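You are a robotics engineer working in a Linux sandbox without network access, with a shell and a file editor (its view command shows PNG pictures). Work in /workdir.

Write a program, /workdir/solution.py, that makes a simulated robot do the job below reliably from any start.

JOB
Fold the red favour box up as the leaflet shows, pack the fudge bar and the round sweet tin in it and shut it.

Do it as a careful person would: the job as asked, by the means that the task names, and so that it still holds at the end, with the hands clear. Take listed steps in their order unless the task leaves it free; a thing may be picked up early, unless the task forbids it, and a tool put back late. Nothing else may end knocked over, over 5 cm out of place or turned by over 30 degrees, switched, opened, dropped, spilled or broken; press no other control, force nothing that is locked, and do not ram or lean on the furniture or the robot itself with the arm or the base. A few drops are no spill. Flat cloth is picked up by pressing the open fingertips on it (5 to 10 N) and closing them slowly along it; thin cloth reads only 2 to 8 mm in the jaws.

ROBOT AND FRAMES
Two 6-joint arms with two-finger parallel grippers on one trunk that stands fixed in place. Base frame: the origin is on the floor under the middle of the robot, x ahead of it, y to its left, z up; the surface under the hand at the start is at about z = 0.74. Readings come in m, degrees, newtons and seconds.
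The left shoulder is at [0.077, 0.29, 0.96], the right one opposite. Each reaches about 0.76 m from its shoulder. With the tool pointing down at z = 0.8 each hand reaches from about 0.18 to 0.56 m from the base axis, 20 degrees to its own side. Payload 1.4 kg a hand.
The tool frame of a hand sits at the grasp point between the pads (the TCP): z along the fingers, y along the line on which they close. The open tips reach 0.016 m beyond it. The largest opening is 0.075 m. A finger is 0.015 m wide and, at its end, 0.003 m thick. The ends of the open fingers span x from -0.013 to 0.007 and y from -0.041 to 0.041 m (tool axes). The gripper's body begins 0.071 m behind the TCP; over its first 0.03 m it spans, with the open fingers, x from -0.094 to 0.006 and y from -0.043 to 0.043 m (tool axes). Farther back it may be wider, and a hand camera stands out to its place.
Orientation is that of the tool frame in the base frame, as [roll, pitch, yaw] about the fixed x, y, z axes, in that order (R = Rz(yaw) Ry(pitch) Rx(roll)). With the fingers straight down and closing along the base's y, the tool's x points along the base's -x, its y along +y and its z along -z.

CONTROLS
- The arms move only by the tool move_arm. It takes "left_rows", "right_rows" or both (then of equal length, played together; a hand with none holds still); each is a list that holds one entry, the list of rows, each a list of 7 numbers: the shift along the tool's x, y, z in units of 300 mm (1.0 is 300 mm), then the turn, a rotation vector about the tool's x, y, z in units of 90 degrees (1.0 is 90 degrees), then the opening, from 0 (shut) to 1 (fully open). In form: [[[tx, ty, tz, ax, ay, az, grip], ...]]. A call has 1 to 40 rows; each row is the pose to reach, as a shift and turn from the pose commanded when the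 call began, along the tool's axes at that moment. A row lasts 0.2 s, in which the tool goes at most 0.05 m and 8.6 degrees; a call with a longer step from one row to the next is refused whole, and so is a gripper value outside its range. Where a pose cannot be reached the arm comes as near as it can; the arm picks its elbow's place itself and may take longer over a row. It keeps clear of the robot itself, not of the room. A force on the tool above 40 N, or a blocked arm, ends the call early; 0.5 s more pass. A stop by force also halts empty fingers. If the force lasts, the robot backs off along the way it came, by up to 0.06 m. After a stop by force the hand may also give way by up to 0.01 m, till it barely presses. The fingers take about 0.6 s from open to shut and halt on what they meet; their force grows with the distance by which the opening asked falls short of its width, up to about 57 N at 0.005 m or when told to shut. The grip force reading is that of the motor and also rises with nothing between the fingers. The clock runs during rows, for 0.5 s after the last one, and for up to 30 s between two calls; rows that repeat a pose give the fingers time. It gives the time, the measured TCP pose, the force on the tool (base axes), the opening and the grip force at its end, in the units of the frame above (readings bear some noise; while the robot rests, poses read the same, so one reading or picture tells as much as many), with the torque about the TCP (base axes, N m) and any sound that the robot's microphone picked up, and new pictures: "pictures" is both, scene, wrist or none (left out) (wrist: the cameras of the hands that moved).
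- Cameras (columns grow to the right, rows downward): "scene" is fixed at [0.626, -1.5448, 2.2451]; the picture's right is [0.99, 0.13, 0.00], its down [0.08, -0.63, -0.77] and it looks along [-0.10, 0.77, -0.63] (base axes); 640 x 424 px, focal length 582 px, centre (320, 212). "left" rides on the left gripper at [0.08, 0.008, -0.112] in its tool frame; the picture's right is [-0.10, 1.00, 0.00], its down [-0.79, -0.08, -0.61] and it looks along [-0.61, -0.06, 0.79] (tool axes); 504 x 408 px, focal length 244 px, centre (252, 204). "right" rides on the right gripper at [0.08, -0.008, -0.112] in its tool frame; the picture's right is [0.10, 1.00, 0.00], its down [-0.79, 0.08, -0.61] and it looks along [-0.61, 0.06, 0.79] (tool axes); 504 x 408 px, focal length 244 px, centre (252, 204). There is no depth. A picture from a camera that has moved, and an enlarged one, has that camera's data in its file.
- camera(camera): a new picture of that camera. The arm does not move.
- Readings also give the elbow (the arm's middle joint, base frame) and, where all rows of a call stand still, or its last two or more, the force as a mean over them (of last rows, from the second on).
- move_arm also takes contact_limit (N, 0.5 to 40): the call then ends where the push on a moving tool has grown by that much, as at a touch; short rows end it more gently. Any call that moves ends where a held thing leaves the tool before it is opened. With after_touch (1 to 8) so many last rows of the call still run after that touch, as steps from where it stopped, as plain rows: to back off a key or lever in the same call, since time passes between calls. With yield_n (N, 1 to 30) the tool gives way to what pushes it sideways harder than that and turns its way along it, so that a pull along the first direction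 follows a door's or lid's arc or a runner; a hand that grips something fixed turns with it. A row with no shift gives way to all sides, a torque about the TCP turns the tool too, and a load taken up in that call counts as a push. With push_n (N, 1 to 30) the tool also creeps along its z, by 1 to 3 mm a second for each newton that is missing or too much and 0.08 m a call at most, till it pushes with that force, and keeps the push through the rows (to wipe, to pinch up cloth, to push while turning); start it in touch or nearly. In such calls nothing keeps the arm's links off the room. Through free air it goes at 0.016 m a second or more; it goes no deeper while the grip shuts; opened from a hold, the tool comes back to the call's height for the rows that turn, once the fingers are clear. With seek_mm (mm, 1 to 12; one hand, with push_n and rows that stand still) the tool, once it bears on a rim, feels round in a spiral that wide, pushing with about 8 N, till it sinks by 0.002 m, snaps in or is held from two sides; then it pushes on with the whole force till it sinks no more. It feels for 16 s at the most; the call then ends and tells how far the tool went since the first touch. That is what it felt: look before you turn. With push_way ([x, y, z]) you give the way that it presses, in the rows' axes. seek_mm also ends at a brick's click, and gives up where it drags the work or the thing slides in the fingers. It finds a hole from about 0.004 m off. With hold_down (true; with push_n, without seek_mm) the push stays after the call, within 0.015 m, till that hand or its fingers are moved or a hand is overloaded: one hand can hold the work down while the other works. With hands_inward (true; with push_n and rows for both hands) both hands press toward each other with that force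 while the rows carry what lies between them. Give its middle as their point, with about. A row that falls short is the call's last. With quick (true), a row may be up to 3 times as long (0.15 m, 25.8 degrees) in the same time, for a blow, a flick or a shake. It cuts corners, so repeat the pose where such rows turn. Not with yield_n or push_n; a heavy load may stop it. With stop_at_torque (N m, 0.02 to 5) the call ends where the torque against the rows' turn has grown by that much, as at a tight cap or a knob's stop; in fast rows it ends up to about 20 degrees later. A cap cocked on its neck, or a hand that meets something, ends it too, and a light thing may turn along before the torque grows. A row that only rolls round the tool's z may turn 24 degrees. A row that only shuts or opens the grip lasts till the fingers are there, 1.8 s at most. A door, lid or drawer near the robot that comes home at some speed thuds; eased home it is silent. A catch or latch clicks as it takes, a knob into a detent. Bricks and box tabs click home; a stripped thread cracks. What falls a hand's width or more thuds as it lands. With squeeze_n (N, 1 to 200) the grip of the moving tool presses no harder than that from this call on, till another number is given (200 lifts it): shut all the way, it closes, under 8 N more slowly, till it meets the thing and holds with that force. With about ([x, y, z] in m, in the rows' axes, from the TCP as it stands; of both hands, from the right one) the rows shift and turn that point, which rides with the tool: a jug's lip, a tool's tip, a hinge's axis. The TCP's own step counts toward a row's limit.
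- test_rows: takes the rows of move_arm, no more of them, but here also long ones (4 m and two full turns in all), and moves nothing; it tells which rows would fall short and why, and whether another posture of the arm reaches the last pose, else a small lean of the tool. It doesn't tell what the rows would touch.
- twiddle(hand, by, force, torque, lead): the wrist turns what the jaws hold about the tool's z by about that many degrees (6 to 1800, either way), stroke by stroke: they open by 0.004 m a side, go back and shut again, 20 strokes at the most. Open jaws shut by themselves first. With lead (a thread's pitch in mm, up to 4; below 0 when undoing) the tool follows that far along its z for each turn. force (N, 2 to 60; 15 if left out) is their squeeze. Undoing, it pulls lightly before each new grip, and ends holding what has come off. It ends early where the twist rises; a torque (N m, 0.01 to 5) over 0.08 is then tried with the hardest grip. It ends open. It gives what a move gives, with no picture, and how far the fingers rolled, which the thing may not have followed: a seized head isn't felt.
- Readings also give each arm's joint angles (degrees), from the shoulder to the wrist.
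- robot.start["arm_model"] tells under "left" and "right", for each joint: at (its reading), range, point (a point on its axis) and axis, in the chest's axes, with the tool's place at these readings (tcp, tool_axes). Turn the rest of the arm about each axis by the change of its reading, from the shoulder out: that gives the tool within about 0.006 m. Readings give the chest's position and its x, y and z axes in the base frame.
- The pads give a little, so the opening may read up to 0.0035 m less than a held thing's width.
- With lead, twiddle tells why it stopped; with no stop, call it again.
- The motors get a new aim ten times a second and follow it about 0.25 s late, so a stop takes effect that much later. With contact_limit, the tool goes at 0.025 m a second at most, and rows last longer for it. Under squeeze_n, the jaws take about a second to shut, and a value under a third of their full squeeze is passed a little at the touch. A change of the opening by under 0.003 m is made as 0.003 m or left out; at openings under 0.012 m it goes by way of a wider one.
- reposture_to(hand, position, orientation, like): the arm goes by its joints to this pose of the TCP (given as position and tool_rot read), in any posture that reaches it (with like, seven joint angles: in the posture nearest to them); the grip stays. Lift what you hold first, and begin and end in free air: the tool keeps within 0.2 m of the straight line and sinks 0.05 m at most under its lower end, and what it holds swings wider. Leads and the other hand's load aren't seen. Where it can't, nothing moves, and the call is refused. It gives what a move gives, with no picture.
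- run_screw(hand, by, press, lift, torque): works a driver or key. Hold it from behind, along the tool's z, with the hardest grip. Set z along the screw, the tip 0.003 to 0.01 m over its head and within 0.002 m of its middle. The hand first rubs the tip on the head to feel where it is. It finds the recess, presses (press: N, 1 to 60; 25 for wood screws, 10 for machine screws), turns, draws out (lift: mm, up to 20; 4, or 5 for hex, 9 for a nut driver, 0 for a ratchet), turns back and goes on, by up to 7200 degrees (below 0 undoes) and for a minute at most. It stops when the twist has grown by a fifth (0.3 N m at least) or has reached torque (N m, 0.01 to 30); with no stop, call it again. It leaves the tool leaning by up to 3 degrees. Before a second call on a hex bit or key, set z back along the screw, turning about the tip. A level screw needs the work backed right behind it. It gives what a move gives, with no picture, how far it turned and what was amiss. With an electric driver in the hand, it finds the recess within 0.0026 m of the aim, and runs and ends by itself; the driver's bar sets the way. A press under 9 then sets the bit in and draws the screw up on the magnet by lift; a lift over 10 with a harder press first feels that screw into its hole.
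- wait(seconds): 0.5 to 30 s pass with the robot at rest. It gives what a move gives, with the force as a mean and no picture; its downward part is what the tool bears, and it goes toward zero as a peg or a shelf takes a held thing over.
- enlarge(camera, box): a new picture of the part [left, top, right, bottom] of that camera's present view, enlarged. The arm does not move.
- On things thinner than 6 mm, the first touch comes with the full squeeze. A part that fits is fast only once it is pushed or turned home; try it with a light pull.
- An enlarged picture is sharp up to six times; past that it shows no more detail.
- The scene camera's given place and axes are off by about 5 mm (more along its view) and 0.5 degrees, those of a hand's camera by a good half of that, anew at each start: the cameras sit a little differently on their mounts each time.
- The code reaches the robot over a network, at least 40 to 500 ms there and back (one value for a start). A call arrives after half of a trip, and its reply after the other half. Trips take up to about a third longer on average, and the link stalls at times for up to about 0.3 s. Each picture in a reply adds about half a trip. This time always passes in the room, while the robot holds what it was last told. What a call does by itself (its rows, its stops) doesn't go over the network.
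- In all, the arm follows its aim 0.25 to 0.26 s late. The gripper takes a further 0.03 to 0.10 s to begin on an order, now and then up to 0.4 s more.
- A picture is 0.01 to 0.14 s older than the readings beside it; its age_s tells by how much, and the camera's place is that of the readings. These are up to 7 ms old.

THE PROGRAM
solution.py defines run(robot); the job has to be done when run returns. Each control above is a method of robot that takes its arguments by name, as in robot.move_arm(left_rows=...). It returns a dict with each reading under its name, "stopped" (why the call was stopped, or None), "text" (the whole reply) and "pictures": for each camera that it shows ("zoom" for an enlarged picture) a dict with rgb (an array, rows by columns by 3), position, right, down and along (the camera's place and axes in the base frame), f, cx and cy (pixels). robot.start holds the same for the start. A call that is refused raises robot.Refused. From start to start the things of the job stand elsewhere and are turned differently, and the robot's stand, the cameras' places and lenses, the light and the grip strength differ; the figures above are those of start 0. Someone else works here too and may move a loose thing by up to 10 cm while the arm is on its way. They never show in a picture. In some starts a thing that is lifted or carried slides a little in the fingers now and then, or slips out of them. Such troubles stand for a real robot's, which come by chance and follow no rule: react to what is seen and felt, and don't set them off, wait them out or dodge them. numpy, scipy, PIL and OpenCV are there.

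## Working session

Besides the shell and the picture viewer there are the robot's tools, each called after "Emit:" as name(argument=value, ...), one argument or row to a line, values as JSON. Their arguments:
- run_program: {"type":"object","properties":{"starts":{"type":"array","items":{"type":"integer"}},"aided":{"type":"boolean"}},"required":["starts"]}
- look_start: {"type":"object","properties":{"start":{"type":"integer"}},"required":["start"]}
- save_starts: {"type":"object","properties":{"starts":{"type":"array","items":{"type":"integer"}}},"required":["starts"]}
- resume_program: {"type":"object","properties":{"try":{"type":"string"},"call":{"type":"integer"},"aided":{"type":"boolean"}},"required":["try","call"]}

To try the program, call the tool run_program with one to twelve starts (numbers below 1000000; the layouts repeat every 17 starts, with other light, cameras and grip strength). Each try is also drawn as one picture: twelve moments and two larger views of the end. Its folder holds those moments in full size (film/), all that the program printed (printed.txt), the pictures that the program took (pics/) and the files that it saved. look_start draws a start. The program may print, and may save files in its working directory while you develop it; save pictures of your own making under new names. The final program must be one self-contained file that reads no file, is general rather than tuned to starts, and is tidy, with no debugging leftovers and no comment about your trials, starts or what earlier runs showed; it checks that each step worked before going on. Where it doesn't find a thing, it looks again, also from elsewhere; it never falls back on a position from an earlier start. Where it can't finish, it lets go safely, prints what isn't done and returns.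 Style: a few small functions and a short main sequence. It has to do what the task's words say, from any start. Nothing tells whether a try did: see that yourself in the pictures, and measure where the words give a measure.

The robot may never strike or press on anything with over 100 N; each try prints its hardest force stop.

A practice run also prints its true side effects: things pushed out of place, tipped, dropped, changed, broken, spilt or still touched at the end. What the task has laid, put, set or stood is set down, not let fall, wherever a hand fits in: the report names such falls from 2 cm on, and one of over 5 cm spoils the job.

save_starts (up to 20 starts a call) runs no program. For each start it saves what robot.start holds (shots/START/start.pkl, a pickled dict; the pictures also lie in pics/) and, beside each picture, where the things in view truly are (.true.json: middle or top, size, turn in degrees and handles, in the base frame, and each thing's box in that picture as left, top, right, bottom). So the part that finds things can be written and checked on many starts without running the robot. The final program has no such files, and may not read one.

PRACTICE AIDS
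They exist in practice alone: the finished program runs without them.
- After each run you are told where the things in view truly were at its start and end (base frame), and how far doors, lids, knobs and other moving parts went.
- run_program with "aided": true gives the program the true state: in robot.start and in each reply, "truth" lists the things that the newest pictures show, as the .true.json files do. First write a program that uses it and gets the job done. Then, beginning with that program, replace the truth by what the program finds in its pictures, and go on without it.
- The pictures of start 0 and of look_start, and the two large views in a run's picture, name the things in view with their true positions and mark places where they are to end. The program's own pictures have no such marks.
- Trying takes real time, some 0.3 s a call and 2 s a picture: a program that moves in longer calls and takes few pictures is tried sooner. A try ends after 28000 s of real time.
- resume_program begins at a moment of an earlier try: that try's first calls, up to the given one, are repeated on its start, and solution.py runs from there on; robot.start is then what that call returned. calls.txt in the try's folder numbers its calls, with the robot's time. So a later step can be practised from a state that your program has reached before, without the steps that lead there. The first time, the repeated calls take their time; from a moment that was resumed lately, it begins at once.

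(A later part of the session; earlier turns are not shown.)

```bash
cd /workdir/dev; cat > /tmp/e.py <<'EOF'
from ed import *
sub('f','''def sweep(arm, crease, at, far):
    """Fold a panel over to this angle with the shut fingertips, and let it spring back."""''','''def sweep(arm, crease, at, far, press):
    """Fold a panel over to this angle with the shut fingertips, press it there with this force, and let it spring back."""''')
sub('f','''    steps += [pushing(rig, crease, at, {crease: (far + rest) / 2}, off=3), pushing(rig, crease, at, {crease: rest}, off=10)]
''','''    steps += [pushing(rig, crease, at, {crease: angle}, push, off)
              for angle, push, off in ((far, press, 0), ((far + rest) / 2, 0, 3), (rest, 0, 10))]
''')
sub('g','y), 172)','y), 172, 2)')
sub('g','195), 178)','195), 178, 8)')
sub('g','angle(ear) < 79','angle(ear) < 74')
sub('g','ear, 77)','ear, 72)')
EOF
./py /tmp/e.py; timeout 560 python3 go.py local 12 w88,tuck,toD,fudge,tin,shut,end from=lock v='!M?' | cut -c1-140
```

```text
MARK w88 205 t=254 [390 206 -87] fw:90 bw:90 rlw:86 llw:86
MARK tuck 224 t=273 [388 209 -87 z3 t2] fw:92 bw:91 l:3 tf:48 rlw:86 llw:86
MARK toD 240 t=289 [404 130 -50 z2 t2] fw:92 bw:91 tf:47 rlw:86 llw:86
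! Failed: the box has moved
 real 31s
```

```bash
cd /workdir/dev; sed -n '/MARK toD/,$p' /tmp/loc12/log.txt | cut -c1-130
```

```text
MARK toD 240 t=289 [404 130 -50 z2 t2] fw:92 bw:91 tf:47 rlw:86 llw:86
+ 244 look pack 0.64**  d 0 1 0
. 249 pick_up r 302 -136 38 e 0 0 0 F 0 0 0 w75.0 [410 181 -43] Rf-/riw=7
. 251 pick_up r 302 -136 13 e 0 0 0 F 0 0 0 w75.0  
. 253 p_lightly r 302 -136 12 e 0 0 0 F 0 0 -1 w44.0  Rf+/fudge=5 Rf-/fudge=5
. 254 p_lightly r 302 -136 12 e 0 0 0 F 0 0 -1 w44.0  Rf+/fudge=5 Rf-/fudge=5
. 255 pick_up r 302 -136 52 e 0 -1 -1 F 0 0 -1 w44.0  Rf+/fudge=5 Rf-/fudge=5
+ 259 look pack 0.65**  d 1 1 0
! Failed: the box has moved
. 259  l -181 35 238 e 0 0 0 F 0 0 0 w75.0  
. 259  r -6 -35 95 e 0 1 3 F 0 0 -1 w44.0  
```

```bash
cd /workdir/dev; cat > /tmp/e.py <<'EOF'
from ed import *
fn('h','''
def places_in_box(rig, name):
    """Poses that a thing may have in the box, beside the other thing."""
    other, = (apply(inv(rig.box), rig.room.things[good][:3, 3]) for good in GOODS if good != name)
    yaws = (78, 90, 102, 258, 270, 282) if name == "fudge bar" else range(0, 360, 30)
    return rig.box @ pose((-0.036 * np.sign(other[0]), 0.002, CARD / 2 + SIZES[name][2])) @ spin(Z, yaws)


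def lowering(poses, height, jaws):
    return [Step(pose(above * Z) @ poses, jaws, holding=True) for above in (height, 0)]


def plan_grip(arm, name):
    """Steps to hover over a thing and to get round it, in a grip that will also do in the box."""
    rig, (_, width, height) = arm.rig, SIZES[name]
    grips = tips_at((0.005 - height) * Z, closing_along(Y)[closing_along(Y)[:, 2, 2] < -cos(45)][::2])
    picks = rig.room.things[name] @ spin(Z, range(0, 180, 180 if name == "fudge bar" else 30))
    picks, puts, grips = map(np.array, zip(*product(picks, places_in_box(rig, name), grips)))
    return arm.plan(*lowering(picks @ grips, 0.055, JAWS), *lowering(puts @ grips, 0.085, width + 0.012))[:2]
''','plan_packing')
sub('h','"""Take a thing in a light grip, and return the steps that set it down in the box."""','"""Take a thing in a light grip and lift it."""')
sub('h','above, grip, *setting = plan_packing(arm, name)','above, grip = plan_grip(arm, name)')
sub('h','''    arm.load = name
    arm.move(Step(pose(0.04 * Z) @ grip))
    return setting
''','''    arm.load, arm.grasp = name, inv(rig.room.things[name]) @ grip
    arm.move(Step(pose(0.04 * Z) @ grip))
''')
fn('h','''
def set_down(arm, places):
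    """Set the load down at one of these poses, and lift the hand off it."""
    over, down = approach(arm, *lowering(places @ arm.grasp, 0.085, 0))
    arm.move(over, Step(pose(0.015 * Z) @ down.pose))
    arm.trim()
    arm.move(Step(down.pose, 0, -2 * Z), pace=0.004)
    arm.rig.room.things[arm.load] = down.pose @ inv(arm.grasp)
    arm.load, jaws = None, arm.width + 0.014
    arm.move(*(step._replace(jaws=jaws) for step in (down, down, over)), squeeze_n=200)


def pack(arm, name):
    rig = arm.rig
    for hand in rig.arms:
        let_go(hand)
    stand_by(arm.other)
    if not arm.load:
        rig.look()
        locate(rig, name)
        if in_box(rig, name):
            return
        pick_up(arm, name)
    set_down(arm, places_in_box(rig, name))
    locate(rig, name)
    if not in_box(rig, name):
        raise Failed(f"the {name} is not in the box")
''','pack')
sub('h','''    locate(rig, name)
    planned =''','''    planned =''')
sub('h','''            arm.move(Step(arm.tool, min(arm.width + 0.015, JAWS)), squeeze_n=200)
            stand_by(arm)
''','''            if not arm.load:
                arm.move(Step(arm.tool, min(arm.width + 0.015, JAWS)), squeeze_n=200)
                stand_by(arm)
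''')
sub('h','"""Let go of everything and take both hands away from the box."""','"""Let go of the box and take the empty hands away from it."""')
sub('h',''' for step, *_ in steps))
''',''' for step, *_ in steps))
        with suppress(Failed):
            if right.load:
                set_down(right, rig.room.things[right.load])
''')
sub('c','self.jaws, self.has_box, self.load = self.width, False, None','self.jaws, self.has_box, self.load, self.grasp = self.width, False, None, None')
EOF
./py /tmp/e.py; timeout 560 python3 go.py local 12 fudge,tin,shut,end from=toD v='!M?' | cut -c1-140; grep -A12 "MARK tin" /tmp/loc12/log.txt | grep -v MARK | cut -c1-150
```

```text
MARK fudge 266 t=321 [404 129 -49] fw:92 bw:91 tf:46 rlw:86 llw:86
MARK tin 291 t=349 [404 129 -49] fw:92 bw:91 tf:45 rlw:86 llw:86
! 308 look brace 0.55** LOST d 0 1 0 l:38/38 tf:54/51
! Failed: the box is not to be seen
 real 34s
+ 295 look lower_lid 0.68**  d 0 2 0
. 296 lower_lid r 0 13 208 e 0 0 1 F 0 0 0 w-1.8  l:21 Rf+/tf=7
+ 299 look lower_lid 0.60**  d 0 1 0 l:22/21
+ 303 look shut_lid 0.66**  d 0 1 0
. 304 shut_lid r 20 -24 177 e 0 -1 0 F 0 -1 2 w50.0  l:38 tf:51 Rf+/tf=4
! 308 look brace 0.55** LOST d 0 1 0 l:38/38 tf:54/51
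! Failed: the box is not to be seen
. 308  l 10 102 19 e 0 0 0 F 0 0 0 w-1.8  
. 308  r 20 -24 177 e 0 -1 0 F 0 -1 2 w50.0  
```

```bash
cd /workdir/dev; ./py ov.py 058_start12:356 058_start12:387
```

```text
058_start12:356 (106, 143) (45, 101) (18, 22) [-0.  -0.1  0.1] rwt:90/84 riw:90/96 lwt:90/94 liw:90/86 llw:75/80
058_start12:387 (205, 290) (192, 259) (186, 237) [ 0.  -0.1  0.1] row:87/90 rwt:90/83 riw:90/96 liw:93/86
```

View /workdir/pics/z.png

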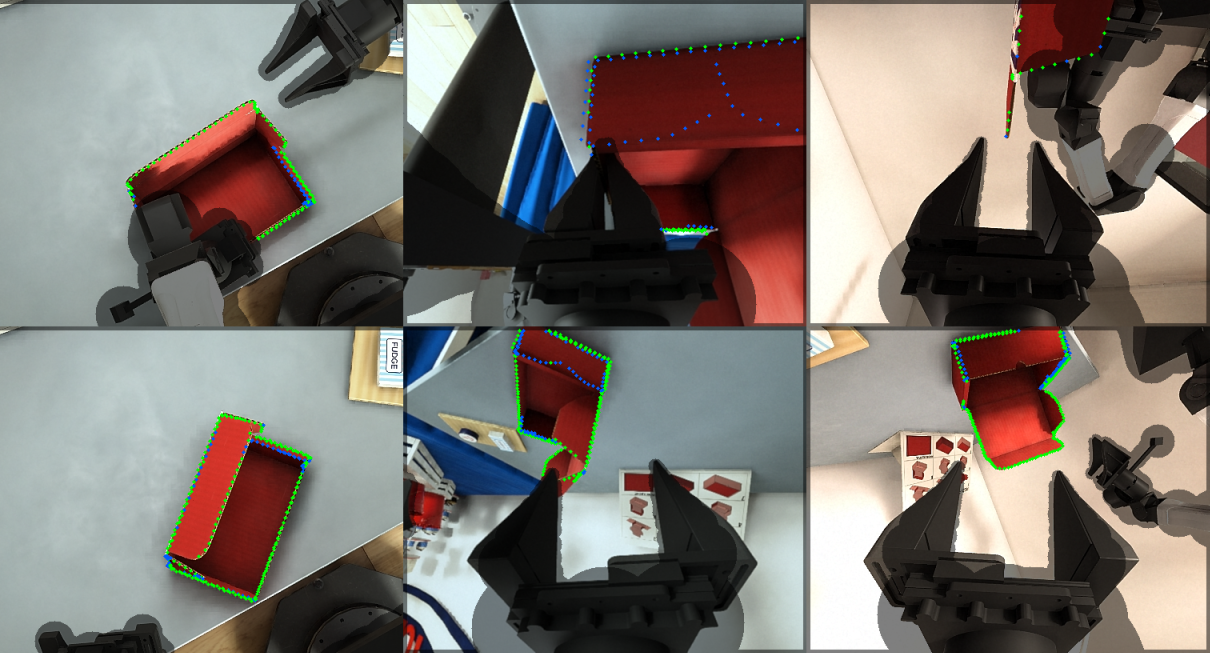

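```bash
cd /workdir/dev; cat > /tmp/e.py <<'EOF'
from ed import *
fn('b','''
def cast_on_box(poses, rays):
    """How far along each ray the box lies, and the number of the panel there if it is red: the lid's outside is not."""
    depth, red = np.full(rays.shape[:-1], np.inf), np.zeros(rays.shape[:-1], int)
    for number, (name, T) in enumerate(poses.items(), 1):
        eye, way = inv(T)[..., None, :3, 3], rays @ T[..., :3, :3]
        far = -eye[..., 2] / (way[..., 2] + 1e-12)
        hit = (far > 0) & (far < depth) & (beside(name, eye + way * far[..., None]) < 0)
        depth, red = np.where(hit, far, depth), np.where(hit, number * ((name != "lid") | (eye[..., 2] > 0)), red)
    return depth, red
''')
sub('b','RIM_PANEL = np.concatenate([[name] * len(rim[0]) for name, rim in RIMS.items()])','RIM_PANEL = np.concatenate([[number] * len(rim[0]) for number, rim in enumerate(RIMS.values(), 1)])')
sub('b','''        plain = (np.minimum(within, beyond) > points[..., 2] - 0.008) & red_within & self.shows(points)
        return plain & (~red_beyond | RIM_CUT & (cut > 1.2)), red_beyond
''','''        plain = (beyond > points[..., 2] - 0.008) & (red_within == RIM_PANEL) & self.shows(points)
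        return plain & ((red_beyond == 0) | RIM_CUT & (cut > 1.2)), red_beyond > 0
''')
sub('b','        within, red_within =','        _, red_within =')
sub('e','surplus(0.66)','surplus(0.7)')
EOF
./py /tmp/e.py; grep -n cast_on_box sim.py src/*.py | cut -c1-60; ./py ov.py 058_start12:356 058_start12:387 058_start14:187 058_start14:268; export OPENBLAS_NUM_THREADS=1; ./py vt.py 058_start14 46 306 > /tmp/a & timeout 560 python3 go.py local 12 shut,end from=tin v='!M?+.' | cut -c1-170 | tail -15; wait; cat /tmp/a
```

```text
src/b_vision.py:64:def cast_on_box(poses, rays):
src/b_vision.py:129:        beyond, red_beyond = cast_on_box
src/b_vision.py:130:        _, red_within = cast_on_box(pose
058_start12:356 (88, 121) (34, 34) (36, 40) [-0.  -0.1  0.1] rwt:90/84 riw:90/96 lwt:90/94 liw:90/86 llw:70/80
058_start12:387 (166, 194) (117, 132) (147, 159) [-0.  -0.1  0. ] rwt:90/83 riw:90/96 lwt:90/93 liw:90/86
058_start14:187 (207, 231) (51, 64) (60, 77) [-0. -0.  0.] 
058_start14:268 (149, 171) (42, 59) (56, 78) [ 0.  0. -0.] rfe:88/82
! 299 look lower_lid 0.68**  d 0 1 0 l:22/21 rlw:78/88
! 303 look shut_lid 0.77  d 0 1 0 rlw:78/88
. 304 shut_lid r 20 -24 177 e 0 -1 0 F 0 -1 2 w50.0  l:38 tf:50 Rf+/tf=4
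! 308 look brace 0.70**  d 0 1 0 l:40/38 tf:48/50 rlw:80/87 llw:98/87
. 309 brace l 10 82 4 e 1 0 0 F 0 0 0 w-1.8  
. 311 brace l 9 83 0 e -1 1 1 F -2 1 26 w-1.8  Lf+/table=12 Lf-/table=14
. 312 shut_lid r 20 -24 140 e 0 -3 -1 F 0 -5 5 w42.1 [405 129 -49] l:44 tf:99 Rf+/tf=8
. 314 shut_lid r 20 -54 63 e 0 2 -3 F -1 0 10 w60.0 [401 126 -50] l:93 tf:86 rlw:90 llw:90 Rf+/tf=9 Rf-/l=16
. 315 shut_lid r 20 -57 105 e 0 0 0 F 0 0 0 w60.0  Rf-/l=10
. 316 shut_lid l 9 101 19 e 0 -1 0 F 0 0 0 w-1.8  Lf+/table=14 Lf-/table=13
MARK shut 316 t=386 [401 126 -50] fw:92 bw:89 l:93 tf:86 rlw:90 llw:90
. 317 ear_hands l 9 101 19 e 0 0 0 F 0 0 0 w13.2  
. 319 ear_hands r 20 -56 106 e 0 0 0 F 0 0 0 w75.0  
MARK end 320 t=395 [401 126 -50] fw:92 bw:89 l:93 tf:86 rlw:90 llw:90
 real 22s
268 sweep [-0.  1. -0.] rfe:91/82
295 prop_walls [-1.  1.  1.] riw:7/1
305 roll_flap [-1.  2.  0.] row:35/40
45 looks 1.2 s each
```

```bash
cd /workdir/dev; cat > /tmp/e.py <<'EOF'
from ed import *
sub('g','''    sweep(arm, wing, (141 * arm.side, 195), 178, 8)
    require(rig, wing, 80)
''','''    for _ in range(2):
        if rig.angle(wing) < 82:
            sweep(arm, wing, (141 * arm.side, 195), 178, 8)
    require(rig, wing, 70)
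''')
sub('g','''    rig.left.move(Step(rig.left.tool), clear)

''','''    rig.left.move(Step(rig.left.tool), clear)
    for hand in rig.arms:
        stand_by(hand)
    rig.look()
    require(rig, "lid", 84)
''')
EOF
./py /tmp/e.py; python3 go.py real 0 sur-end set="CHEAT=1;RETRY=1"
```

```text
(no output)
```

Emit:
run_program(
  starts=[3,8,14],
  aided=true,
)

```text
start 3: the program ran to its end; ended at 714 s after 429 calls; force stops 0; side effects: favour left front ear is still touched; favour left back ear is still touched; picture: runs/059_start3/film.png
truly, at the start (base frame, m): red favour box middle [0.285, -0.061, 0.741], turned -72.0 degrees; fudge bar middle [0.325, -0.537, 0.758], turned -53.0 degrees; red favour box inside top [0.289, -0.059, 0.743], turned -72.0 degrees; round sweet tin middle [0.414, -0.48, 0.759], turned -57.0 degrees; red favour box left outer wall middle [0.242, 0.074, 0.741], turned to 0.0 degrees (shut 90.0, open 0.0); red favour box front wall middle [0.191, -0.091, 0.741], turned to 0.0 degrees (shut 90.0, open 0.0); sweets parts board middle [0.367, -0.51, 0.744], turned -57.0 degrees; red favour box back wall middle [0.379, -0.03, 0.741], turned to -0.0 degrees (shut 90.0, open 0.0); red favour box left wall top middle [0.231, 0.108, 0.741], turned to 0.0 degrees (shut 90.0, open 0.0); red favour box left front ear middle [0.151, 0.038, 0.741], turned to -0.0 degrees (shut 90.0, open 0.0); red favour box left back ear middle [0.336, 0.098, 0.741], turned to 0.0 degrees (shut 90.0, open 0.0); red favour box left inner wall middle [0.22, 0.141, 0.741], turned to 0.0 degrees (shut 90.0, open 0.0); red favour box right inner wall middle [0.35, -0.262, 0.741], turned to 0.0 degrees (shut 90.0, open 0.0);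 red favour box right outer wall middle [0.329, -0.195, 0.741], turned to 0.0 degrees (shut 90.0, open 0.0); red favour box lid middle [0.472, 0.0, 0.741], turned to 0.0 degrees (shut 90.0, open 0.0); red favour box right wall top middle [0.34, -0.229, 0.741], turned to 0.0 degrees (shut 90.0, open 0.0)
truly, at the end (base frame, m): red favour box middle [0.372, 0.007, 0.741], turned -87.0 degrees; fudge bar middle [0.325, -0.537, 0.758], turned -53.0 degrees; red favour box inside top [0.376, 0.007, 0.743], turned -87.0 degrees; round sweet tin middle [0.414, -0.48, 0.759], turned -57.0 degrees; red favour box left front ear middle [0.33, 0.112, 0.772], turned to 86.8 degrees (shut 90.0, open 0.0); red favour box left back ear middle [0.404, 0.12, 0.773], turned to 77.6 degrees (shut 90.0, open 0.0); red favour box right front ear middle [0.341, -0.103, 0.772], turned to 83.7 degrees (shut 90.0, open 0.0); red favour box left outer wall middle [0.365, 0.148, 0.742], turned to 0.5 degrees (shut 90.0, open 0.0); red favour box left lid wing middle [0.437, 0.132, 0.873], turned to -1.5 degrees (shut 90.0, open 0.0); red favour box front wall middle [0.306, 0.004, 0.774], turned to 90.8 degrees (shut 90.0, open 0.0); red favour box back wall middle [0.439, 0.011, 0.774], turned to 88.5 degrees (shut 90.0, open 0.0); red favour box right inner wall middle [0.381, -0.163, 0.796], turned to 35.0 degrees (shut 90.0, open 0.0); red favour box left wall top middle [0.363, 0.184, 0.742], turned to 1.2 degrees (shut 90.0, open 0.0); red favour box right lid wing middle [0.424, -0.09, 0.874], turned to 84.4 degrees (shut 90.0, open 0.0); red favour box lid middle [0.443, 0.011, 0.871], turned to -0.9 degrees (shut 90.0, open 0.0); red favour box right outer wall middle [0.379,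 -0.133, 0.75], turned to 14.8 degrees (shut 90.0, open 0.0)
truly, parts that move: red favour box left outer wall turns from 90 (shut) to 0 (open) degrees: 0 at the start, 0 to 4.7 on the way, 0.5 at the end; red favour box front wall turns from 90 (shut) to 0 (open) degrees: 0 at the start, 0 to 135.7 on the way, 90.8 at the end; red favour box back wall turns from 90 (shut) to 0 (open) degrees: -0 at the start, -0.1 to 132.6 on the way, 88.5 at the end; red favour box left wall top turns from 90 (shut) to 0 (open) degrees: 0 at the start, 0 to 1.6 on the way, 1.2 at the end; red favour box left front ear turns from 90 (shut) to 0 (open) degrees: -0 at the start, -1.7 to 96.9 on the way, 86.8 at the end; red favour box left back ear turns from 90 (shut) to 0 (open) degrees: 0 at the start, 0 to 108.1 on the way, 77.6 at the end; red favour box left inner wall turns from 90 (shut) to 0 (open) degrees: 0 at the start, -0.1 to 1.3 on the way, 1.2 at the end; red favour box right inner wall turns from 90 (shut) to 0 (open) degrees: 0 at the start, 0 to 71.3 on the way, 35 at the end

start 8: the program ran to its end; ended at 602 s after 378 calls; force stops 3, the hardest at 44 N; side effects: favour right inner is still touched; favour left front ear is still touched; favour left back ear is still touched; picture: runs/059_start8/film.png
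truly, at the start (base frame, m): red favour box middle [0.314, 0.193, 0.741], turned -7.0 degrees; fudge bar middle [0.491, -0.024, 0.758], turned -115.0 degrees; red favour box inside top [0.314, 0.197, 0.743], turned -7.0 degrees; round sweet tin middle [0.583, -0.074, 0.759], turned -119.0 degrees; red favour box back wall middle [0.325, 0.291, 0.741], turned to -0.0 degrees (shut 90.0, open 0.0); red favour box front wall middle [0.302, 0.095, 0.741], turned to 0.0 degrees (shut 90.0, open 0.0); red favour box right outer wall middle [0.454, 0.176, 0.741], turned to 0.0 degrees (shut 90.0, open 0.0); red favour box right back ear middle [0.459, 0.274, 0.741], turned to 0.0 degrees (shut 90.0, open 0.0); red favour box right wall top middle [0.49, 0.172, 0.741], turned to 0.0 degrees (shut 90.0, open 0.0); red favour box right front ear middle [0.436, 0.08, 0.741], turned to -0.0 degrees (shut 90.0, open 0.0); red favour box left outer wall middle [0.174, 0.209, 0.741], turned to 0.0 degrees (shut 90.0, open 0.0); red favour box left back ear middle [0.191, 0.305, 0.741], turned to 0.0 degrees (shut 90.0, open 0.0); red favour box lid middle [0.337, 0.388, 0.741], turned to 0.0 degrees (shut 90.0, open 0.0); red favour box right inner wall middle [0.525, 0.168, 0.741], turned to 0.0 degrees (shut 90.0, open 0.0); red favour box left front ear middle [0.168, 0.111, 0.741], turned to -0.0 degrees (shut 90.0, open 0.0); water jug middle [0.46, -0.629, 0.865], turned 135.0 degrees
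truly, at the end (base frame, m): red favour box middle [0.344, 0.207, 0.741], turned -92.0 degrees; fudge bar middle [0.47, -0.053, 0.758], turned -104.0 degrees; red favour box inside top [0.348, 0.207, 0.743], turned -92.0 degrees; round sweet tin middle [0.569, -0.085, 0.759], turned -107.0 degrees; red favour box right wall top middle [0.339, 0.058, 0.795], turned to 54.4 degrees (shut 90.0, open 0.0); red favour box right inner wall middle [0.34, 0.09, 0.804], turned to 65.2 degrees (shut 90.0, open 0.0); red favour box left front ear middle [0.31, 0.319, 0.773], turned to 80.2 degrees (shut 90.0, open 0.0); red favour box left back ear middle [0.382, 0.312, 0.772], turned to 88.8 degrees (shut 90.0, open 0.0); red favour box right outer wall middle [0.339, 0.078, 0.766], turned to 49.7 degrees (shut 90.0, open 0.0); red favour box right lid wing middle [0.404, 0.084, 0.873], turned to -1.3 degrees (shut 90.0, open 0.0); red favour box right back ear middle [0.376, 0.101, 0.772], turned to 88.5 degrees (shut 90.0, open 0.0); red favour box right front ear middle [0.304, 0.103, 0.773], turned to 89.2 degrees (shut 90.0, open 0.0); red favour box left lid wing middle [0.411, 0.327, 0.873], turned to -1.4 degrees (shut 90.0, open 0.0); red favour box left outer wall middle [0.348, 0.348, 0.742], turned to 0.1 degrees (shut 90.0, open 0.0); red favour box front wall middle [0.277, 0.21, 0.774], turned to 90.3 degrees (shut 90.0, open 0.0); red favour box back wall middle [0.409, 0.205, 0.774], turned to 92.0 degrees (shut 90.0, open 0.0)
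truly, parts that move: red favour box back wall turns from 90 (shut) to 0 (open) degrees: -0 at the start, -0.1 to 126.4 on the way, 92 at the end; red favour box front wall turns from 90 (shut) to 0 (open) degrees: 0 at the start, 0 to 135.6 on the way, 90.3 at the end; red favour box right outer wall turns from 90 (shut) to 0 (open) degrees: 0 at the start, 0 to 90.3 on the way, 49.7 at the end; red favour box right back ear turns from 90 (shut) to 0 (open) degrees: 0 at the start, 0 to 149.9 on the way, 88.5 at the end; red favour box right wall top turns from 90 (shut) to 0 (open) degrees: 0 at the start, -0.1 to 68.5 on the way, 54.4 at the end; red favour box right front ear turns from 90 (shut) to 0 (open) degrees: -0 at the start, -1.6 to 92 on the way, 89.2 at the end; red favour box left outer wall turns from 90 (shut) to 0 (open) degrees: 0 at the start, 0 to 5 on the way, 0.1 at the end; red favour box left back ear turns from 90 (shut) to 0 (open) degrees: 0 at the start, 0 to 89.2 on the way, 88.8 at the end

start 14: the program ran to its end; ended at 848 s after 441 calls; force stops 0; side effects: favour front is still touched; favour right inner is still touched; picture: runs/059_start14/film.png
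truly, at the start (base frame, m): red favour box middle [0.358, 0.186, 0.741], turned -72.0 degrees; fudge bar middle [0.646, -0.065, 0.758], turned -151.0 degrees; red favour box inside top [0.362, 0.187, 0.743], turned -72.0 degrees; round sweet tin middle [0.691, -0.16, 0.759], turned -155.0 degrees; red favour box front wall middle [0.264, 0.155, 0.741], turned to 0.0 degrees (shut 90.0, open 0.0); red favour box left outer wall middle [0.314, 0.32, 0.741], turned to 0.0 degrees (shut 90.0, open 0.0); red favour box left front ear middle [0.223, 0.284, 0.741], turned to -0.0 degrees (shut 90.0, open 0.0); red favour box back wall middle [0.452, 0.216, 0.741], turned to -0.0 degrees (shut 90.0, open 0.0); red favour box left wall top middle [0.303, 0.354, 0.741], turned to 0.0 degrees (shut 90.0, open 0.0); red favour box left back ear middle [0.409, 0.344, 0.741], turned to 0.0 degrees (shut 90.0, open 0.0); red favour box left inner wall middle [0.292, 0.387, 0.741], turned to 0.0 degrees (shut 90.0, open 0.0); red favour box right outer wall middle [0.402, 0.052, 0.741], turned to 0.0 degrees (shut 90.0, open 0.0); red favour box right front ear middle [0.307, 0.027, 0.741], turned to -0.0 degrees (shut 90.0, open 0.0); red favour box right back ear middle [0.493, 0.088, 0.741], turned to 0.0 degrees (shut 90.0, open 0.0); red favour box right wall top middle [0.413, 0.017, 0.741], turned to 0.0 degrees (shut 90.0, open 0.0); red favour box lid middle [0.545, 0.247, 0.741], turned to 0.0 degrees (shut 90.0, open 0.0)
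truly, at the end (base frame, m): red favour box middle [0.353, 0.203, 0.741], turned -88.0 degrees; fudge bar middle [0.646, -0.065, 0.758], turned -151.0 degrees; red favour box inside top [0.357, 0.204, 0.743], turned -88.0 degrees; round sweet tin middle [0.691, -0.16, 0.759], turned -155.0 degrees; red favour box right inner wall middle [0.359, 0.015, 0.776], turned to 31.0 degrees (shut 90.0, open 0.0); red favour box left front ear middle [0.305, 0.31, 0.779], turned to 84.4 degrees (shut 90.0, open 0.0); red favour box front wall middle [0.279, 0.201, 0.773], turned to 75.6 degrees (shut 90.0, open 0.0); red favour box right wall top middle [0.358, 0.027, 0.744], turned to 40.7 degrees (shut 90.0, open 0.0); red favour box right outer wall middle [0.357, 0.062, 0.741], turned to -0.0 degrees (shut 90.0, open 0.0); red favour box right front ear middle [0.311, 0.095, 0.779], turned to 85.9 degrees (shut 90.0, open 0.0); red favour box right back ear middle [0.412, 0.097, 0.783], turned to 84.3 degrees (shut 90.0, open 0.0); red favour box left outer wall middle [0.349, 0.344, 0.742], turned to 0.8 degrees (shut 90.0, open 0.0); red favour box left back ear middle [0.405, 0.315, 0.783], turned to 80.7 degrees (shut 90.0, open 0.0); red favour box left wall top middle [0.348, 0.38, 0.743], turned to 1.2 degrees (shut 90.0, open 0.0); red favour box right lid wing middle [0.47, 0.104, 0.867], turned to 76.7 degrees (shut 90.0, open 0.0); red favour box back wall middle [0.435, 0.206, 0.77], turned to 61.3 degrees (shut 90.0, open 0.0)
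truly, parts that move: red favour box front wall turns from 90 (shut) to 0 (open) degrees: 0 at the start, 0 to 134.9 on the way, 75.6 at the end; red favour box left outer wall turns from 90 (shut) to 0 (open) degrees: 0 at the start, 0 to 4.7 on the way, 0.8 at the end; red favour box left front ear turns from 90 (shut) to 0 (open) degrees: -0 at the start, -1 to 93.4 on the way, 84.4 at the end; red favour box back wall turns from 90 (shut) to 0 (open) degrees: -0 at the start, -0 to 131 on the way, 61.3 at the end; red favour box left wall top turns from 90 (shut) to 0 (open) degrees: 0 at the start, -0.1 to 1.6 on the way, 1.2 at the end; red favour box left back ear turns from 90 (shut) to 0 (open) degrees: 0 at the start, 0 to 96.9 on the way, 80.7 at the end; red favour box left inner wall turns from 90 (shut) to 0 (open) degrees: 0 at the start, 0 to 1.3 on the way, 1.2 at the end; red favour box right outer wall turns from 90 (shut) to 0 (open) degrees: 0 at the start, 0 to 89.2 on the way, -0 at the end
```

```bash
cd /workdir/dev; for s in 3 14 8; do X='.+?' W=150 ./logs 059_start$s | grep -v LIMIT | awk '/Trying/{n++} n<2' | head -14; done
```

```text
== 059_start3
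MARK sur 45 t=61 [285 -61 -72]
MARK front 111 t=144 [328 30 -85] fw:74
! 138 look overfold_front 0.72**  d -5 0 0 bw:21/24
MARK back 152 t=220 [344 7 -86] fw:78 bw:68
! 198 look sweep 0.80  d 0 -1 -1 bw:55/56 rbe:77/76 rlw:0/53
! 203 look sweep 0.73**  d -1 0 0 rlw:0/53
Trying again: the box has moved.
! 211 look attempt 0.68**  d -1 -1 0 fw:79/79 bw:55/56 rfe:1/9 rbe:77/76 rlw:0/53 lfe:87/87 lbe:82/82
! 215 look hold 0.69**  d -1 -1 0 rfe:1/9 rlw:0/53
! 219 look hold 0.68**  d -1 -1 0 rfe:1/9
!NOTE 222 right hand  (row 8: the arm would meet the robot's body; short by 0.027 m and 5.0 degrees)
!NEAR trunk 15 L6(-80 -29 -86)@176 -329 894; self 101 L6(-80 -29 -86)@176 -329 894; any 15 L6(-80 -29 -86)@176 -329 894;
! 227 look sweep 0.74  d -1 -1 -1 rfe:-1/9
== 059_start14
! 43 sight sweet 1.21 MISSED
MARK sur 47 t=76 [358 186 -72]
MARK front 92 t=151 [367 184 -86] fw:75
MARK back 127 t=228 [357 183 -86] fw:78 bw:68
Trying again: the box has moved.
! 211 look sweep 0.80  d 1 0 0 bw:61/60 rbe:65/66 rlw:1/7
== 059_start8
MARK sur 45 t=62 [314 193 -7]
!NOTE 104 stopped in row 15 (left hand): the held thing left the tool
! 119 look overfold_front 0.96  d -5 1 0
MARK front 120 t=162 [339 207 -91] fw:76
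!NOTE 167 left hand  (row 35: the arm would meet the robot's body; short by 0.017 m and 0.0 degrees)
!NEAR trunk 21 L6(4 -1 9)@182 279 881; self 88 L6(-36 -10 -60)@144 280 951; any 21 L6(4 -1 9)@182 279 881;
MARK back 174 t=256 [336 206 -89] fw:78 bw:66
MARK ears 236 t=373 [355 204 -92] fw:82 bw:48 rfe:86 rbe:86 lfe:86 lbe:82
!NOTE 244 stopped in row 6 (left hand):  at 40 N 
Trying again: the left hand was stopped on its way.
! 252 look attempt 0.75  d 0 1 0 fw:78/78 bw:51/51 rfe:85/86 rbe:85/86 row:1/18 lfe:86/85 lbe:81/82
! 256 look hold 0.76  d 0 1 0 row:1/18
! 266 look raise_flap 0.71**  d -1 1 0 row:1/18
```

```bash
cd /workdir/runs; grep -B4 '! 198 look' 059_start3/log.txt | cut -c1-120; sed -n '/^. 18[0-9] /,/Trying/p' 059_start14/log.txt | grep -E "sweep|plan" | head -7| cut -c1-120;  grep -B3 -A1 'NOTE 244' 059_start8/log.txt | cut -c1-120; grep -E "roke_d|roll_flap r|p_lightly|Failed|Trying" 059_start8/log.txt | cut -c1-110 | head -12;  grep -E "roke_d|roll_flap r|p_lightly|Failed|Trying|MARK ears" 059_start14/log.txt | cut -c1-110 | head -12
```

```text
. 189 hold l -54 -72 31 e 1 0 0 F -2 -1 2 w2.3  
. 190 end_front l -52 -59 31 e 1 6 -1 F -1 -1 10 w2.3 [358 3 -86] fw:90 
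+ 194 look sweep 0.92  d 0 0 0
. 195 sweep r 116 50 57 e 0 3 -1 F 0 2 -2 w0.0 [361 11 -82] bw:56 rbe:77 rlw:53 
! 198 look sweep 0.80  d 0 -1 -1 bw:55/56 rbe:77/76 rlw:0/53
+ 207 look sweep 0.71**  d 0 2 0
. 208 sweep r 118 40 54 e 2 -2 -2 F -2 3 -1 w0.0 [376 198 -85] rbe:66 rlw:7 
! 211 look sweep 0.80  d 1 0 0 bw:61/60 rbe:65/66 rlw:1/7
+ 241 look raise_flap 0.87  d 1 1 0
. 242 lip_under l -66 -78 58 e -6 3 -1 F -1 0 -1 w2.1 [350 213 -92 z26 t11] fw:69 low:5 
. 243 lip_under r 197 0 9 e 5 0 -5 F 1 -2 2 w0.0 [348 210 -92 z28 t11] row:2 
!NOTE 244 stopped in row 6 (left hand):  at 40 N 
. 244 lip_under l -51 -84 30 e 0 0 0 F 0 -3 5 w2.1 [344 203 -92] fw:78 row:16 rwt:8 riw:7 low:1 
Trying again: the left hand was stopped on its way.
. 299 roll_flap r 107 2 31 e 2 2 3 F 2 -1 10 w8.5  rfe:90 row:90 rwt:68 riw:112 
. 300 roke_down r 104 2 35 e -1 2 -5 F -1 0 -3 w14.9  rwt:67 riw:105 
. 301 p_lightly r 106 1 36 e 1 1 -4 F -6 3 0 w8.5  riw:112 
. 302 p_lightly r 106 1 36 e 1 1 -4 F -5 4 0 w8.5  
. 303 roke_down r 110 -2 28 e 5 -2 -7 F 0 0 29 w8.5  
. 304 roke_down r 104 -1 33 e -1 -1 -7 F -1 0 -2 w14.9 [342 202 -92 z2 t1] rwt:63 riw:109 
. 305 p_lightly r 107 -1 35 e 2 -1 -5 F -3 2 -2 w8.5 [342 202 -92 z3 t1] riw:116 
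. 306 p_lightly r 107 -1 35 e 2 -1 -5 F -3 2 -2 w8.5 [341 202 -92 z3 t1] 
. 307 roke_down r 111 -4 25 e 6 -4 -10 F 0 0 26 w8.4 [341 202 -92] 
. 308 roke_down r 104 -1 34 e -1 -1 -6 F -2 0 -3 w15.4 [341 202 -92 z2 t1] rwt:61 riw:109 
. 309 p_lightly r 107 -1 35 e 2 -1 -5 F -1 0 1 w9.0  riw:117 
Trying again: the box has moved.
Trying again: the right back ear is not folded far enough.
Trying again: the box has moved.
MARK ears 300 t=548 [378 190 -92] fw:82 bw:54 rfe:86 rbe:84 rlw:7 lfe:85 lbe:81
. 344 roll_flap r 96 6 40 e -9 6 12 F 5 -4 10 w15.4 [359 204 -92] bw:90 rfe:90 row:89 rwt:95 riw:68 rlw:121 lf
. 345 roll_flap r 102 0 88 e -3 0 0 F -2 0 -2 w50.3  row:64 rwt:67 riw:41 rlw:89 
Trying again: the tabs of the right inner wall have not clicked home.
. 377 roll_flap r 109 12 44 e 4 12 16 F 1 -6 18 w0.0 [375 207 -87] fw:92 bw:90 rfe:92 row:13 rwt:90 riw:56 rlw
. 378 roll_flap r 103 3 88 e -2 3 0 F 0 0 -1 w50.5  rfe:88 rbe:85 row:28 rwt:60 riw:39 
Trying again: the tabs of the right inner wall have not clicked home.
Trying again: the right outer wall is not folded far enough.
! <run_path>.Failed: the right outer wall is not folded far enough
```

```bash
cd /workdir/dev; cat > /tmp/e.py <<'EOF'
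from ed import *
sub('f','''    arm.other.move(Step(level), pace=0.008)
''','''    with suppress(Failed):
        arm.other.move(Step(level), pace=0.005)
''')
sub('f','"""Make these steps while the other hand tips the box."""','"""Make these steps while the other hand tips the box. Coming down again, it may be stopped by the table."""')
sub('g','''    slip_under(arm, steps[:2], tipping(arm.other, 13 if "front wall" in rig.known else 9))
    rig.expect(flap(arm, 45, 3, 2))
''','''    rig.expect(flap(arm, 42, 2, 1))
    slip_under(arm, steps[:2], tipping(arm.other, 13 if rig.locked else 9))
''')
sub('c','''        hard = [(cdist''','''        berth = np.resize(0.03 - BALL_MARGIN, len(balls))
        hard = [(cdist''')
sub('c','self.rig.room.gap(balls)]','self.rig.room.gap(balls, berth) - berth]')
sub('harness.py','''f"w{arm.width*1000:.1f}",tstr()''','''f"w{arm.width*1000:.1f}/{rig.readings[arm.hand+'_grip_force'] if not LOCAL(rig) else 0:.0f}",tstr()''')
EOF
./py /tmp/e.py; cat > tun.py <<'EOF'
"""tun.py run:look 'code' : replan from a saved look, print least card gap on each leg"""
import sys,os,glob,pickle
os.chdir('/tmp');exec(''.join(open(f).read() for f in sorted(glob.glob('/workdir/dev/src/*.py')))+open('/workdir/dev/harness.py').read());print=builtins.print
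for a in sys.argv[1].split(','):
    run,n=a.split(':');st=pickle.load(open(f'/workdir/runs/{run}/look{int(n):04d}.pkl','rb'));st['room']=pickle.load(open(f'/workdir/runs/{run}/mark_sur.pkl','rb'))['room'];rig=restore(None,st);L,R=rig.arms
    def approach(arm,*steps):
        S=arm.plan(*steps);o=''
        for a,b in zip(S,S[1:]):
            g=arm.gaps(link_poses(arm.hand,joints_for(arm.hand,np.array([blend(a.pose,b.pose,s) for s in np.linspace(0,1,9)]))),b.jaws,b.panels)[0].min(0)+(BALL_RADIUS<.006)
            o+=f" [{g.min()*1000:.0f}] {I(-10*b.pose[:3,2]@rig.box[:3,:3])}|{I(10*b.pose[:3,0]@rig.box[:3,:3])}"
        print(o);raise Failed
    with suppress(Failed): exec(sys.argv[2])
EOF
./py tun.py 059_start3:194,059_start14:207 'sweep(R,"right back ear",(155,102),172,2)'
```

```text
 [19] 5 -3 8|-4 -9 -1 [17] 3 -2 9|-7 -7 1 [19] 9 -1 5|-4 -8 5 [26] 7 -1 7|-3 -9 2 [21] 7 -1 7|-1 -10 -1 [16] 7 -1 7|1 -9 -4 [22] 7 -1 7|4 -8 -6 [23] 7 -1 7|5 -5 -7 [17] 7 -1 7|5 -5 -7 [17] 7 -1 7|5 -5 -7 [3] 7 -1 7|5 -5 -7 [7] 7 -1 7|5 -5 -7
 [19] 5 -3 8|-4 -9 -1 [17] 2 -4 9|-7 -7 -1 [16] 7 1 7|-4 -7 6 [31] 7 1 7|-4 -7 6 [28] 7 1 7|-4 -7 6 [21] 6 -1 8|-6 -8 3 [11] 5 -3 8|-4 -9 -1 [18] 4 -5 8|-4 -9 -3 [9] 4 -5 8|-4 -9 -3 [9] 4 -5 8|-4 -9 -3 [-0] 4 -5 8|-4 -9 -3 [9] 4 -5 8|-4 -9 -3
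```

```bash
cd /workdir/dev; cat > /tmp/e.py <<'EOF'
from ed import *
fn('f','''
def sweep(arm, crease, at, far, press):
    """Fold a panel over to this angle with the shut fingertips, press it there with this force, and let it spring back."""
    rig, start, rest = arm.rig, arm.rig.angle(crease), rest_after(far)
    lever = apply(inv(PANELS[crease].hinge), mm(*at, 0))[1]
    swaying = {} if rig.locked else {"lid": 28}
    stops = [(angle, resistance(rig, crease, angle) / lever, 0) for angle in np.linspace(start, far, 2 + int((far - start) / 22))]
    stops = [(start, 0, 15), *stops, (far, press, 0), ((far + rest) / 2, 0, 3), (rest, 0, 10)]
    steps = approach(arm, *(pushing(rig, crease, at, {crease: angle} | swaying, push, off) for angle, push, off in stops))
    rig.expect({crease: rest})
    arm.move(*steps)
    rig.look()
''')
sub('g','''    for squeeze in (7, 8, 10):
        if 0.006 < arm.width < 0.012 and rig.clicks < 2:
            stroke_down(arm, pose(0.012 * Z) @ nip, squeeze)
    arm.move(Step(arm.tool), Step(arm.tool, 0.05), Step(pose(0.06 * Z) @ nip, 0.05), squeeze_n=200)
''','''    if 0.006 < arm.width < 0.0105:
        stroke_down(arm, nip)
    arm.move(Step(arm.tool, arm.jaws), Step(arm.tool, 0.05), Step(pose(0.06 * Z) @ nip, 0.05))
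''')
fn('g','''
def stroke_down(arm, grip):
    """Slide down the nipped double wall in a grip that just slips, which draws the inner wall's tabs into their slots."""
    jaws = arm.width - 0.0006
    for _ in range(4):
        arm.move(*[Step(grip, jaws)] * 2)
        arm.move(Step(grip, jaws, -12 * Z), Step(grip, jaws, -24 * Z), Step(pose(-0.005 * Z) @ grip, jaws, -26 * Z))
        if arm.rig.clicks >= 2:
            return
        jaws += 0.0005 if (grip - arm.tool)[2, 3] < 0.009 else -0.0004
        arm.move(Step(arm.tool, arm.jaws), *[Step(arm.tool, 0.014)] * 2, Step(pose(0.01 * Z) @ grip, 0.014), Step(grip, 0.014))
''')
EOF
./py /tmp/e.py; ./py tun.py 059_start3:194,059_start14:207 'sweep(R,"right back ear",(155,102),172,2)' | cut -c1-260; python3 go.py real 8 sr,sl from=ears@059 set="CHEAT=1;RETRY=0"
```

```text
 [19] 5 -3 8|-4 -9 -1 [17] 2 -4 9|-7 -7 -1 [17] 0 -4 9|-9 -4 -2 [19] 6 -1 8|-7 -5 5 [31] 6 -1 8|-7 -5 5 [22] 6 -1 8|-7 -5 5 [21] 6 -1 8|-8 -2 6 [21] 5 -3 8|-9 -2 5 [11] 5 -3 8|-9 -2 5 [11] 5 -3 8|-9 -2 5 [3] 5 -3 8|-9 -2 5 [2] 5 -3 8|-9 -2 5
 [19] 5 -3 8|-4 -9 -1 [17] 4 -5 8|-7 -7 -1 [18] 9 -1 5|-4 -8 5 [30] 9 -1 5|-4 -8 5 [30] 9 -1 5|-4 -8 5 [22] 9 -1 5|-4 -8 5 [18] 8 -3 5|-5 -8 3 [11] 7 -5 5|-6 -8 1 [11] 6 -7 5|-8 -5 2 [18] 6 -7 5|-8 -5 2 [6] 6 -7 5|-7 -7 -1 [3] 6 -7 5|-7 -7 -1
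resume try 059_start8 call 236
```

Emit:
resume_program(
  try="059_start8",
  call=236,
  aided=true,
)

```text
start 8: the program ran to its end; ended at 482 s after 57 calls; force stops 0; side effects: none; picture: runs/060_start8/film.png
truly, at the start (base frame, m): red favour box middle [0.314, 0.193, 0.741], turned -7.0 degrees; fudge bar middle [0.491, -0.024, 0.758], turned -115.0 degrees; red favour box inside top [0.314, 0.197, 0.743], turned -7.0 degrees; round sweet tin middle [0.583, -0.074, 0.759], turned -119.0 degrees; red favour box back wall middle [0.325, 0.291, 0.741], turned to -0.0 degrees (shut 90.0, open 0.0); red favour box front wall middle [0.302, 0.095, 0.741], turned to 0.0 degrees (shut 90.0, open 0.0); red favour box right outer wall middle [0.454, 0.176, 0.741], turned to 0.0 degrees (shut 90.0, open 0.0); red favour box right back ear middle [0.459, 0.274, 0.741], turned to 0.0 degrees (shut 90.0, open 0.0); red favour box right wall top middle [0.49, 0.172, 0.741], turned to 0.0 degrees (shut 90.0, open 0.0); red favour box right front ear middle [0.436, 0.08, 0.741], turned to -0.0 degrees (shut 90.0, open 0.0); red favour box left outer wall middle [0.174, 0.209, 0.741], turned to 0.0 degrees (shut 90.0, open 0.0); red favour box left back ear middle [0.191, 0.305, 0.741], turned to 0.0 degrees (shut 90.0, open 0.0); red favour box lid middle [0.337, 0.388, 0.741], turned to 0.0 degrees (shut 90.0, open 0.0); red favour box right inner wall middle [0.525, 0.168, 0.741], turned to 0.0 degrees (shut 90.0, open 0.0); red favour box left front ear middle [0.168, 0.111, 0.741], turned to -0.0 degrees (shut 90.0, open 0.0); water jug middle [0.46, -0.629, 0.865], turned 135.0 degrees
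truly, at the end (base frame, m): red favour box middle [0.371, 0.282, 0.741], turned -87.0 degrees; fudge bar middle [0.47, -0.053, 0.758], turned -104.0 degrees; red favour box inside top [0.375, 0.283, 0.743], turned -87.0 degrees; round sweet tin middle [0.569, -0.085, 0.759], turned -107.0 degrees; red favour box right outer wall middle [0.376, 0.174, 0.774], turned to 89.6 degrees (shut 90.0, open 0.0); red favour box right inner wall middle [0.375, 0.181, 0.775], turned to 94.5 degrees (shut 90.0, open 0.0); red favour box right wall top middle [0.375, 0.177, 0.807], turned to 84.9 degrees (shut 90.0, open 0.0); red favour box front wall middle [0.305, 0.279, 0.774], turned to 91.0 degrees (shut 90.0, open 0.0); red favour box right lid wing middle [0.442, 0.164, 0.873], turned to -1.3 degrees (shut 90.0, open 0.0); red favour box left lid wing middle [0.431, 0.407, 0.873], turned to -1.4 degrees (shut 90.0, open 0.0); red favour box tuck flap middle [0.435, 0.285, 0.965], turned to 1.2 degrees (shut 90.0, open 0.0); red favour box back wall middle [0.437, 0.285, 0.774], turned to 90.7 degrees (shut 90.0, open 0.0); red favour box left front ear middle [0.33, 0.39, 0.772], turned to 81.2 degrees (shut 90.0, open 0.0); red favour box lid middle [0.436, 0.285, 0.871], turned to -0.6 degrees (shut 90.0, open 0.0); red favour box left back ear middle [0.402, 0.393, 0.772], turned to 82.0 degrees (shut 90.0, open 0.0); red favour box left outer wall middle [0.364, 0.423, 0.742], turned to 0.1 degrees (shut 90.0, open 0.0)
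truly, parts that move: red favour box back wall turns from 90 (shut) to 0 (open) degrees: -0 at the start, -0.1 to 126.4 on the way, 90.7 at the end; red favour box front wall turns from 90 (shut) to 0 (open) degrees: 0 at the start, 0 to 135.6 on the way, 91 at the end; red favour box right outer wall turns from 90 (shut) to 0 (open) degrees: 0 at the start, 0 to 90.4 on the way, 89.6 at the end; red favour box right back ear turns from 90 (shut) to 0 (open) degrees: 0 at the start, 0 to 149.9 on the way, 89.6 at the end; red favour box right wall top turns from 90 (shut) to 0 (open) degrees: 0 at the start, -0.1 to 85.3 on the way, 84.9 at the end; red favour box right front ear turns from 90 (shut) to 0 (open) degrees: -0 at the start, -1.6 to 90.1 on the way, 89.6 at the end; red favour box left outer wall turns from 90 (shut) to 0 (open) degrees: 0 at the start, 0 to 5 on the way, 0.1 at the end; red favour box left back ear turns from 90 (shut) to 0 (open) degrees: 0 at the start, 0 to 87 on the way, 82 at the end
```

```bash
cd /workdir/runs; grep -E "roke_d|roll_flap [rl]|^!|MARK|lip_under" 060_start8/log.txt | cut -c1-120 | head -40
```

```text
. 242 lip_under l -66 -78 58 e -6 3 -1 F 0 1 -3 w2.1/60 [350 212 -92 z26 t11] fw:68 low:5 
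. 243 lip_under r 197 0 10 e 5 0 -4 F 2 -2 2 w0.0/44 [348 210 -92 z27 t11] row:2 
. 244 lip_under l -52 -83 29 e 1 -2 1 F -5 -5 25 w2.2/60 [346 203 -92] fw:78 row:16 rwt:8 riw:8 low:1 
. 274 roll_flap r 107 4 33 e 2 4 5 F 1 -3 16 w8.4/53 [354 204 -92] rfe:90 rbe:90 row:90 rwt:69 riw:111 
. 275 roke_down r 107 4 32 e 2 4 4 F 3 -3 12 w9.2/10  rwt:74 riw:106 
!NOTE 276 heard: click, click
. 276 roke_down r 109 1 11 e 4 1 -12 F -1 1 14 w9.5/12  rwt:82 riw:98 
. 277 roll_flap r 104 2 84 e -1 2 -4 F -1 0 -1 w49.3/0  
MARK sr 284 t=466 [353 204 -92] fw:91 bw:91 lfe:85 lbe:87
! <run_path>.Failed: the right hand has not got the front wall
```

```bash
cd /workdir/runs; sed -n '/MARK sr/,$p' 060_start8/log.txt | cut -c1-130; sed -n '/^. 244/,/^. 274/p' 060_start8/log.txt | cut -c1-100 | grep -v "^+"
```

```text
MARK sr 284 t=466 [353 204 -92] fw:91 bw:91 lfe:85 lbe:87
+ 288 look hold 0.87  d 0 0 0
+ 292 look hold 0.88  d 0 0 0
. 293 hold r 64 -61 30 e -1 5 -2 F 3 -2 0 w0.0/46 [371 282 -87] lfe:81 
! <run_path>.Failed: the right hand has not got the front wall
. 293  l -199 -60 237 e -1 0 -2 F -1 0 -2 w75.0/0  
. 293  r 64 -61 30 e -1 5 -2 F 3 -2 0 w0.0/46  
. 244 lip_under l -52 -83 29 e 1 -2 1 F -5 -5 25 w2.2/60 [346 203 -92] fw:78 row:16 rwt:8 riw:8 low:
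. 245 aise_flap r 190 0 53 e 4 0 -5 F 0 0 2 w0.0/44 [347 204 -91] row:43 rwt:1 riw:1 
. 249 let_go l -78 -80 79 e -1 4 1 F 0 1 -1 w40.0/0 [347 203 -92] 
. 258 hold r 57 -72 26 e 2 2 -4 F 0 -1 2 w2.1/60  bw:50 
. 259 end_front r 59 -61 25 e 1 5 -2 F -1 -1 14 w2.1/60 [354 203 -92] fw:90 
. 265 rop_walls l -110 -5 57 e -2 -2 -3 F -1 6 21 w74.8/0  bw:92 l:-1 lbe:87 
. 266 let_go r 81 -64 70 e 1 2 -5 F -2 0 0 w40.0/0 [353 203 -92] 
. 274 roll_flap r 107 4 33 e 2 4 5 F 1 -3 16 w8.4/53 [354 204 -92] rfe:90 rbe:90 row:90 rwt:69 riw:1
```

```bash
cd /workdir/dev; cat > /tmp/e.py <<'EOF'
from ed import *
sub('f','aside, slant = (65, 54) if rig.locked else (55, 62)','y, slant = (-104, 52) if rig.locked and arm is rig.left else (-98, 62)')
sub('f','(aside * arm.side, -98)','(55 * arm.side, y)')
EOF
./py /tmp/e.py; python3 go.py real 0 sur-end set="CHEAT=1;RETRY=1"
```

```text
(no output)
```

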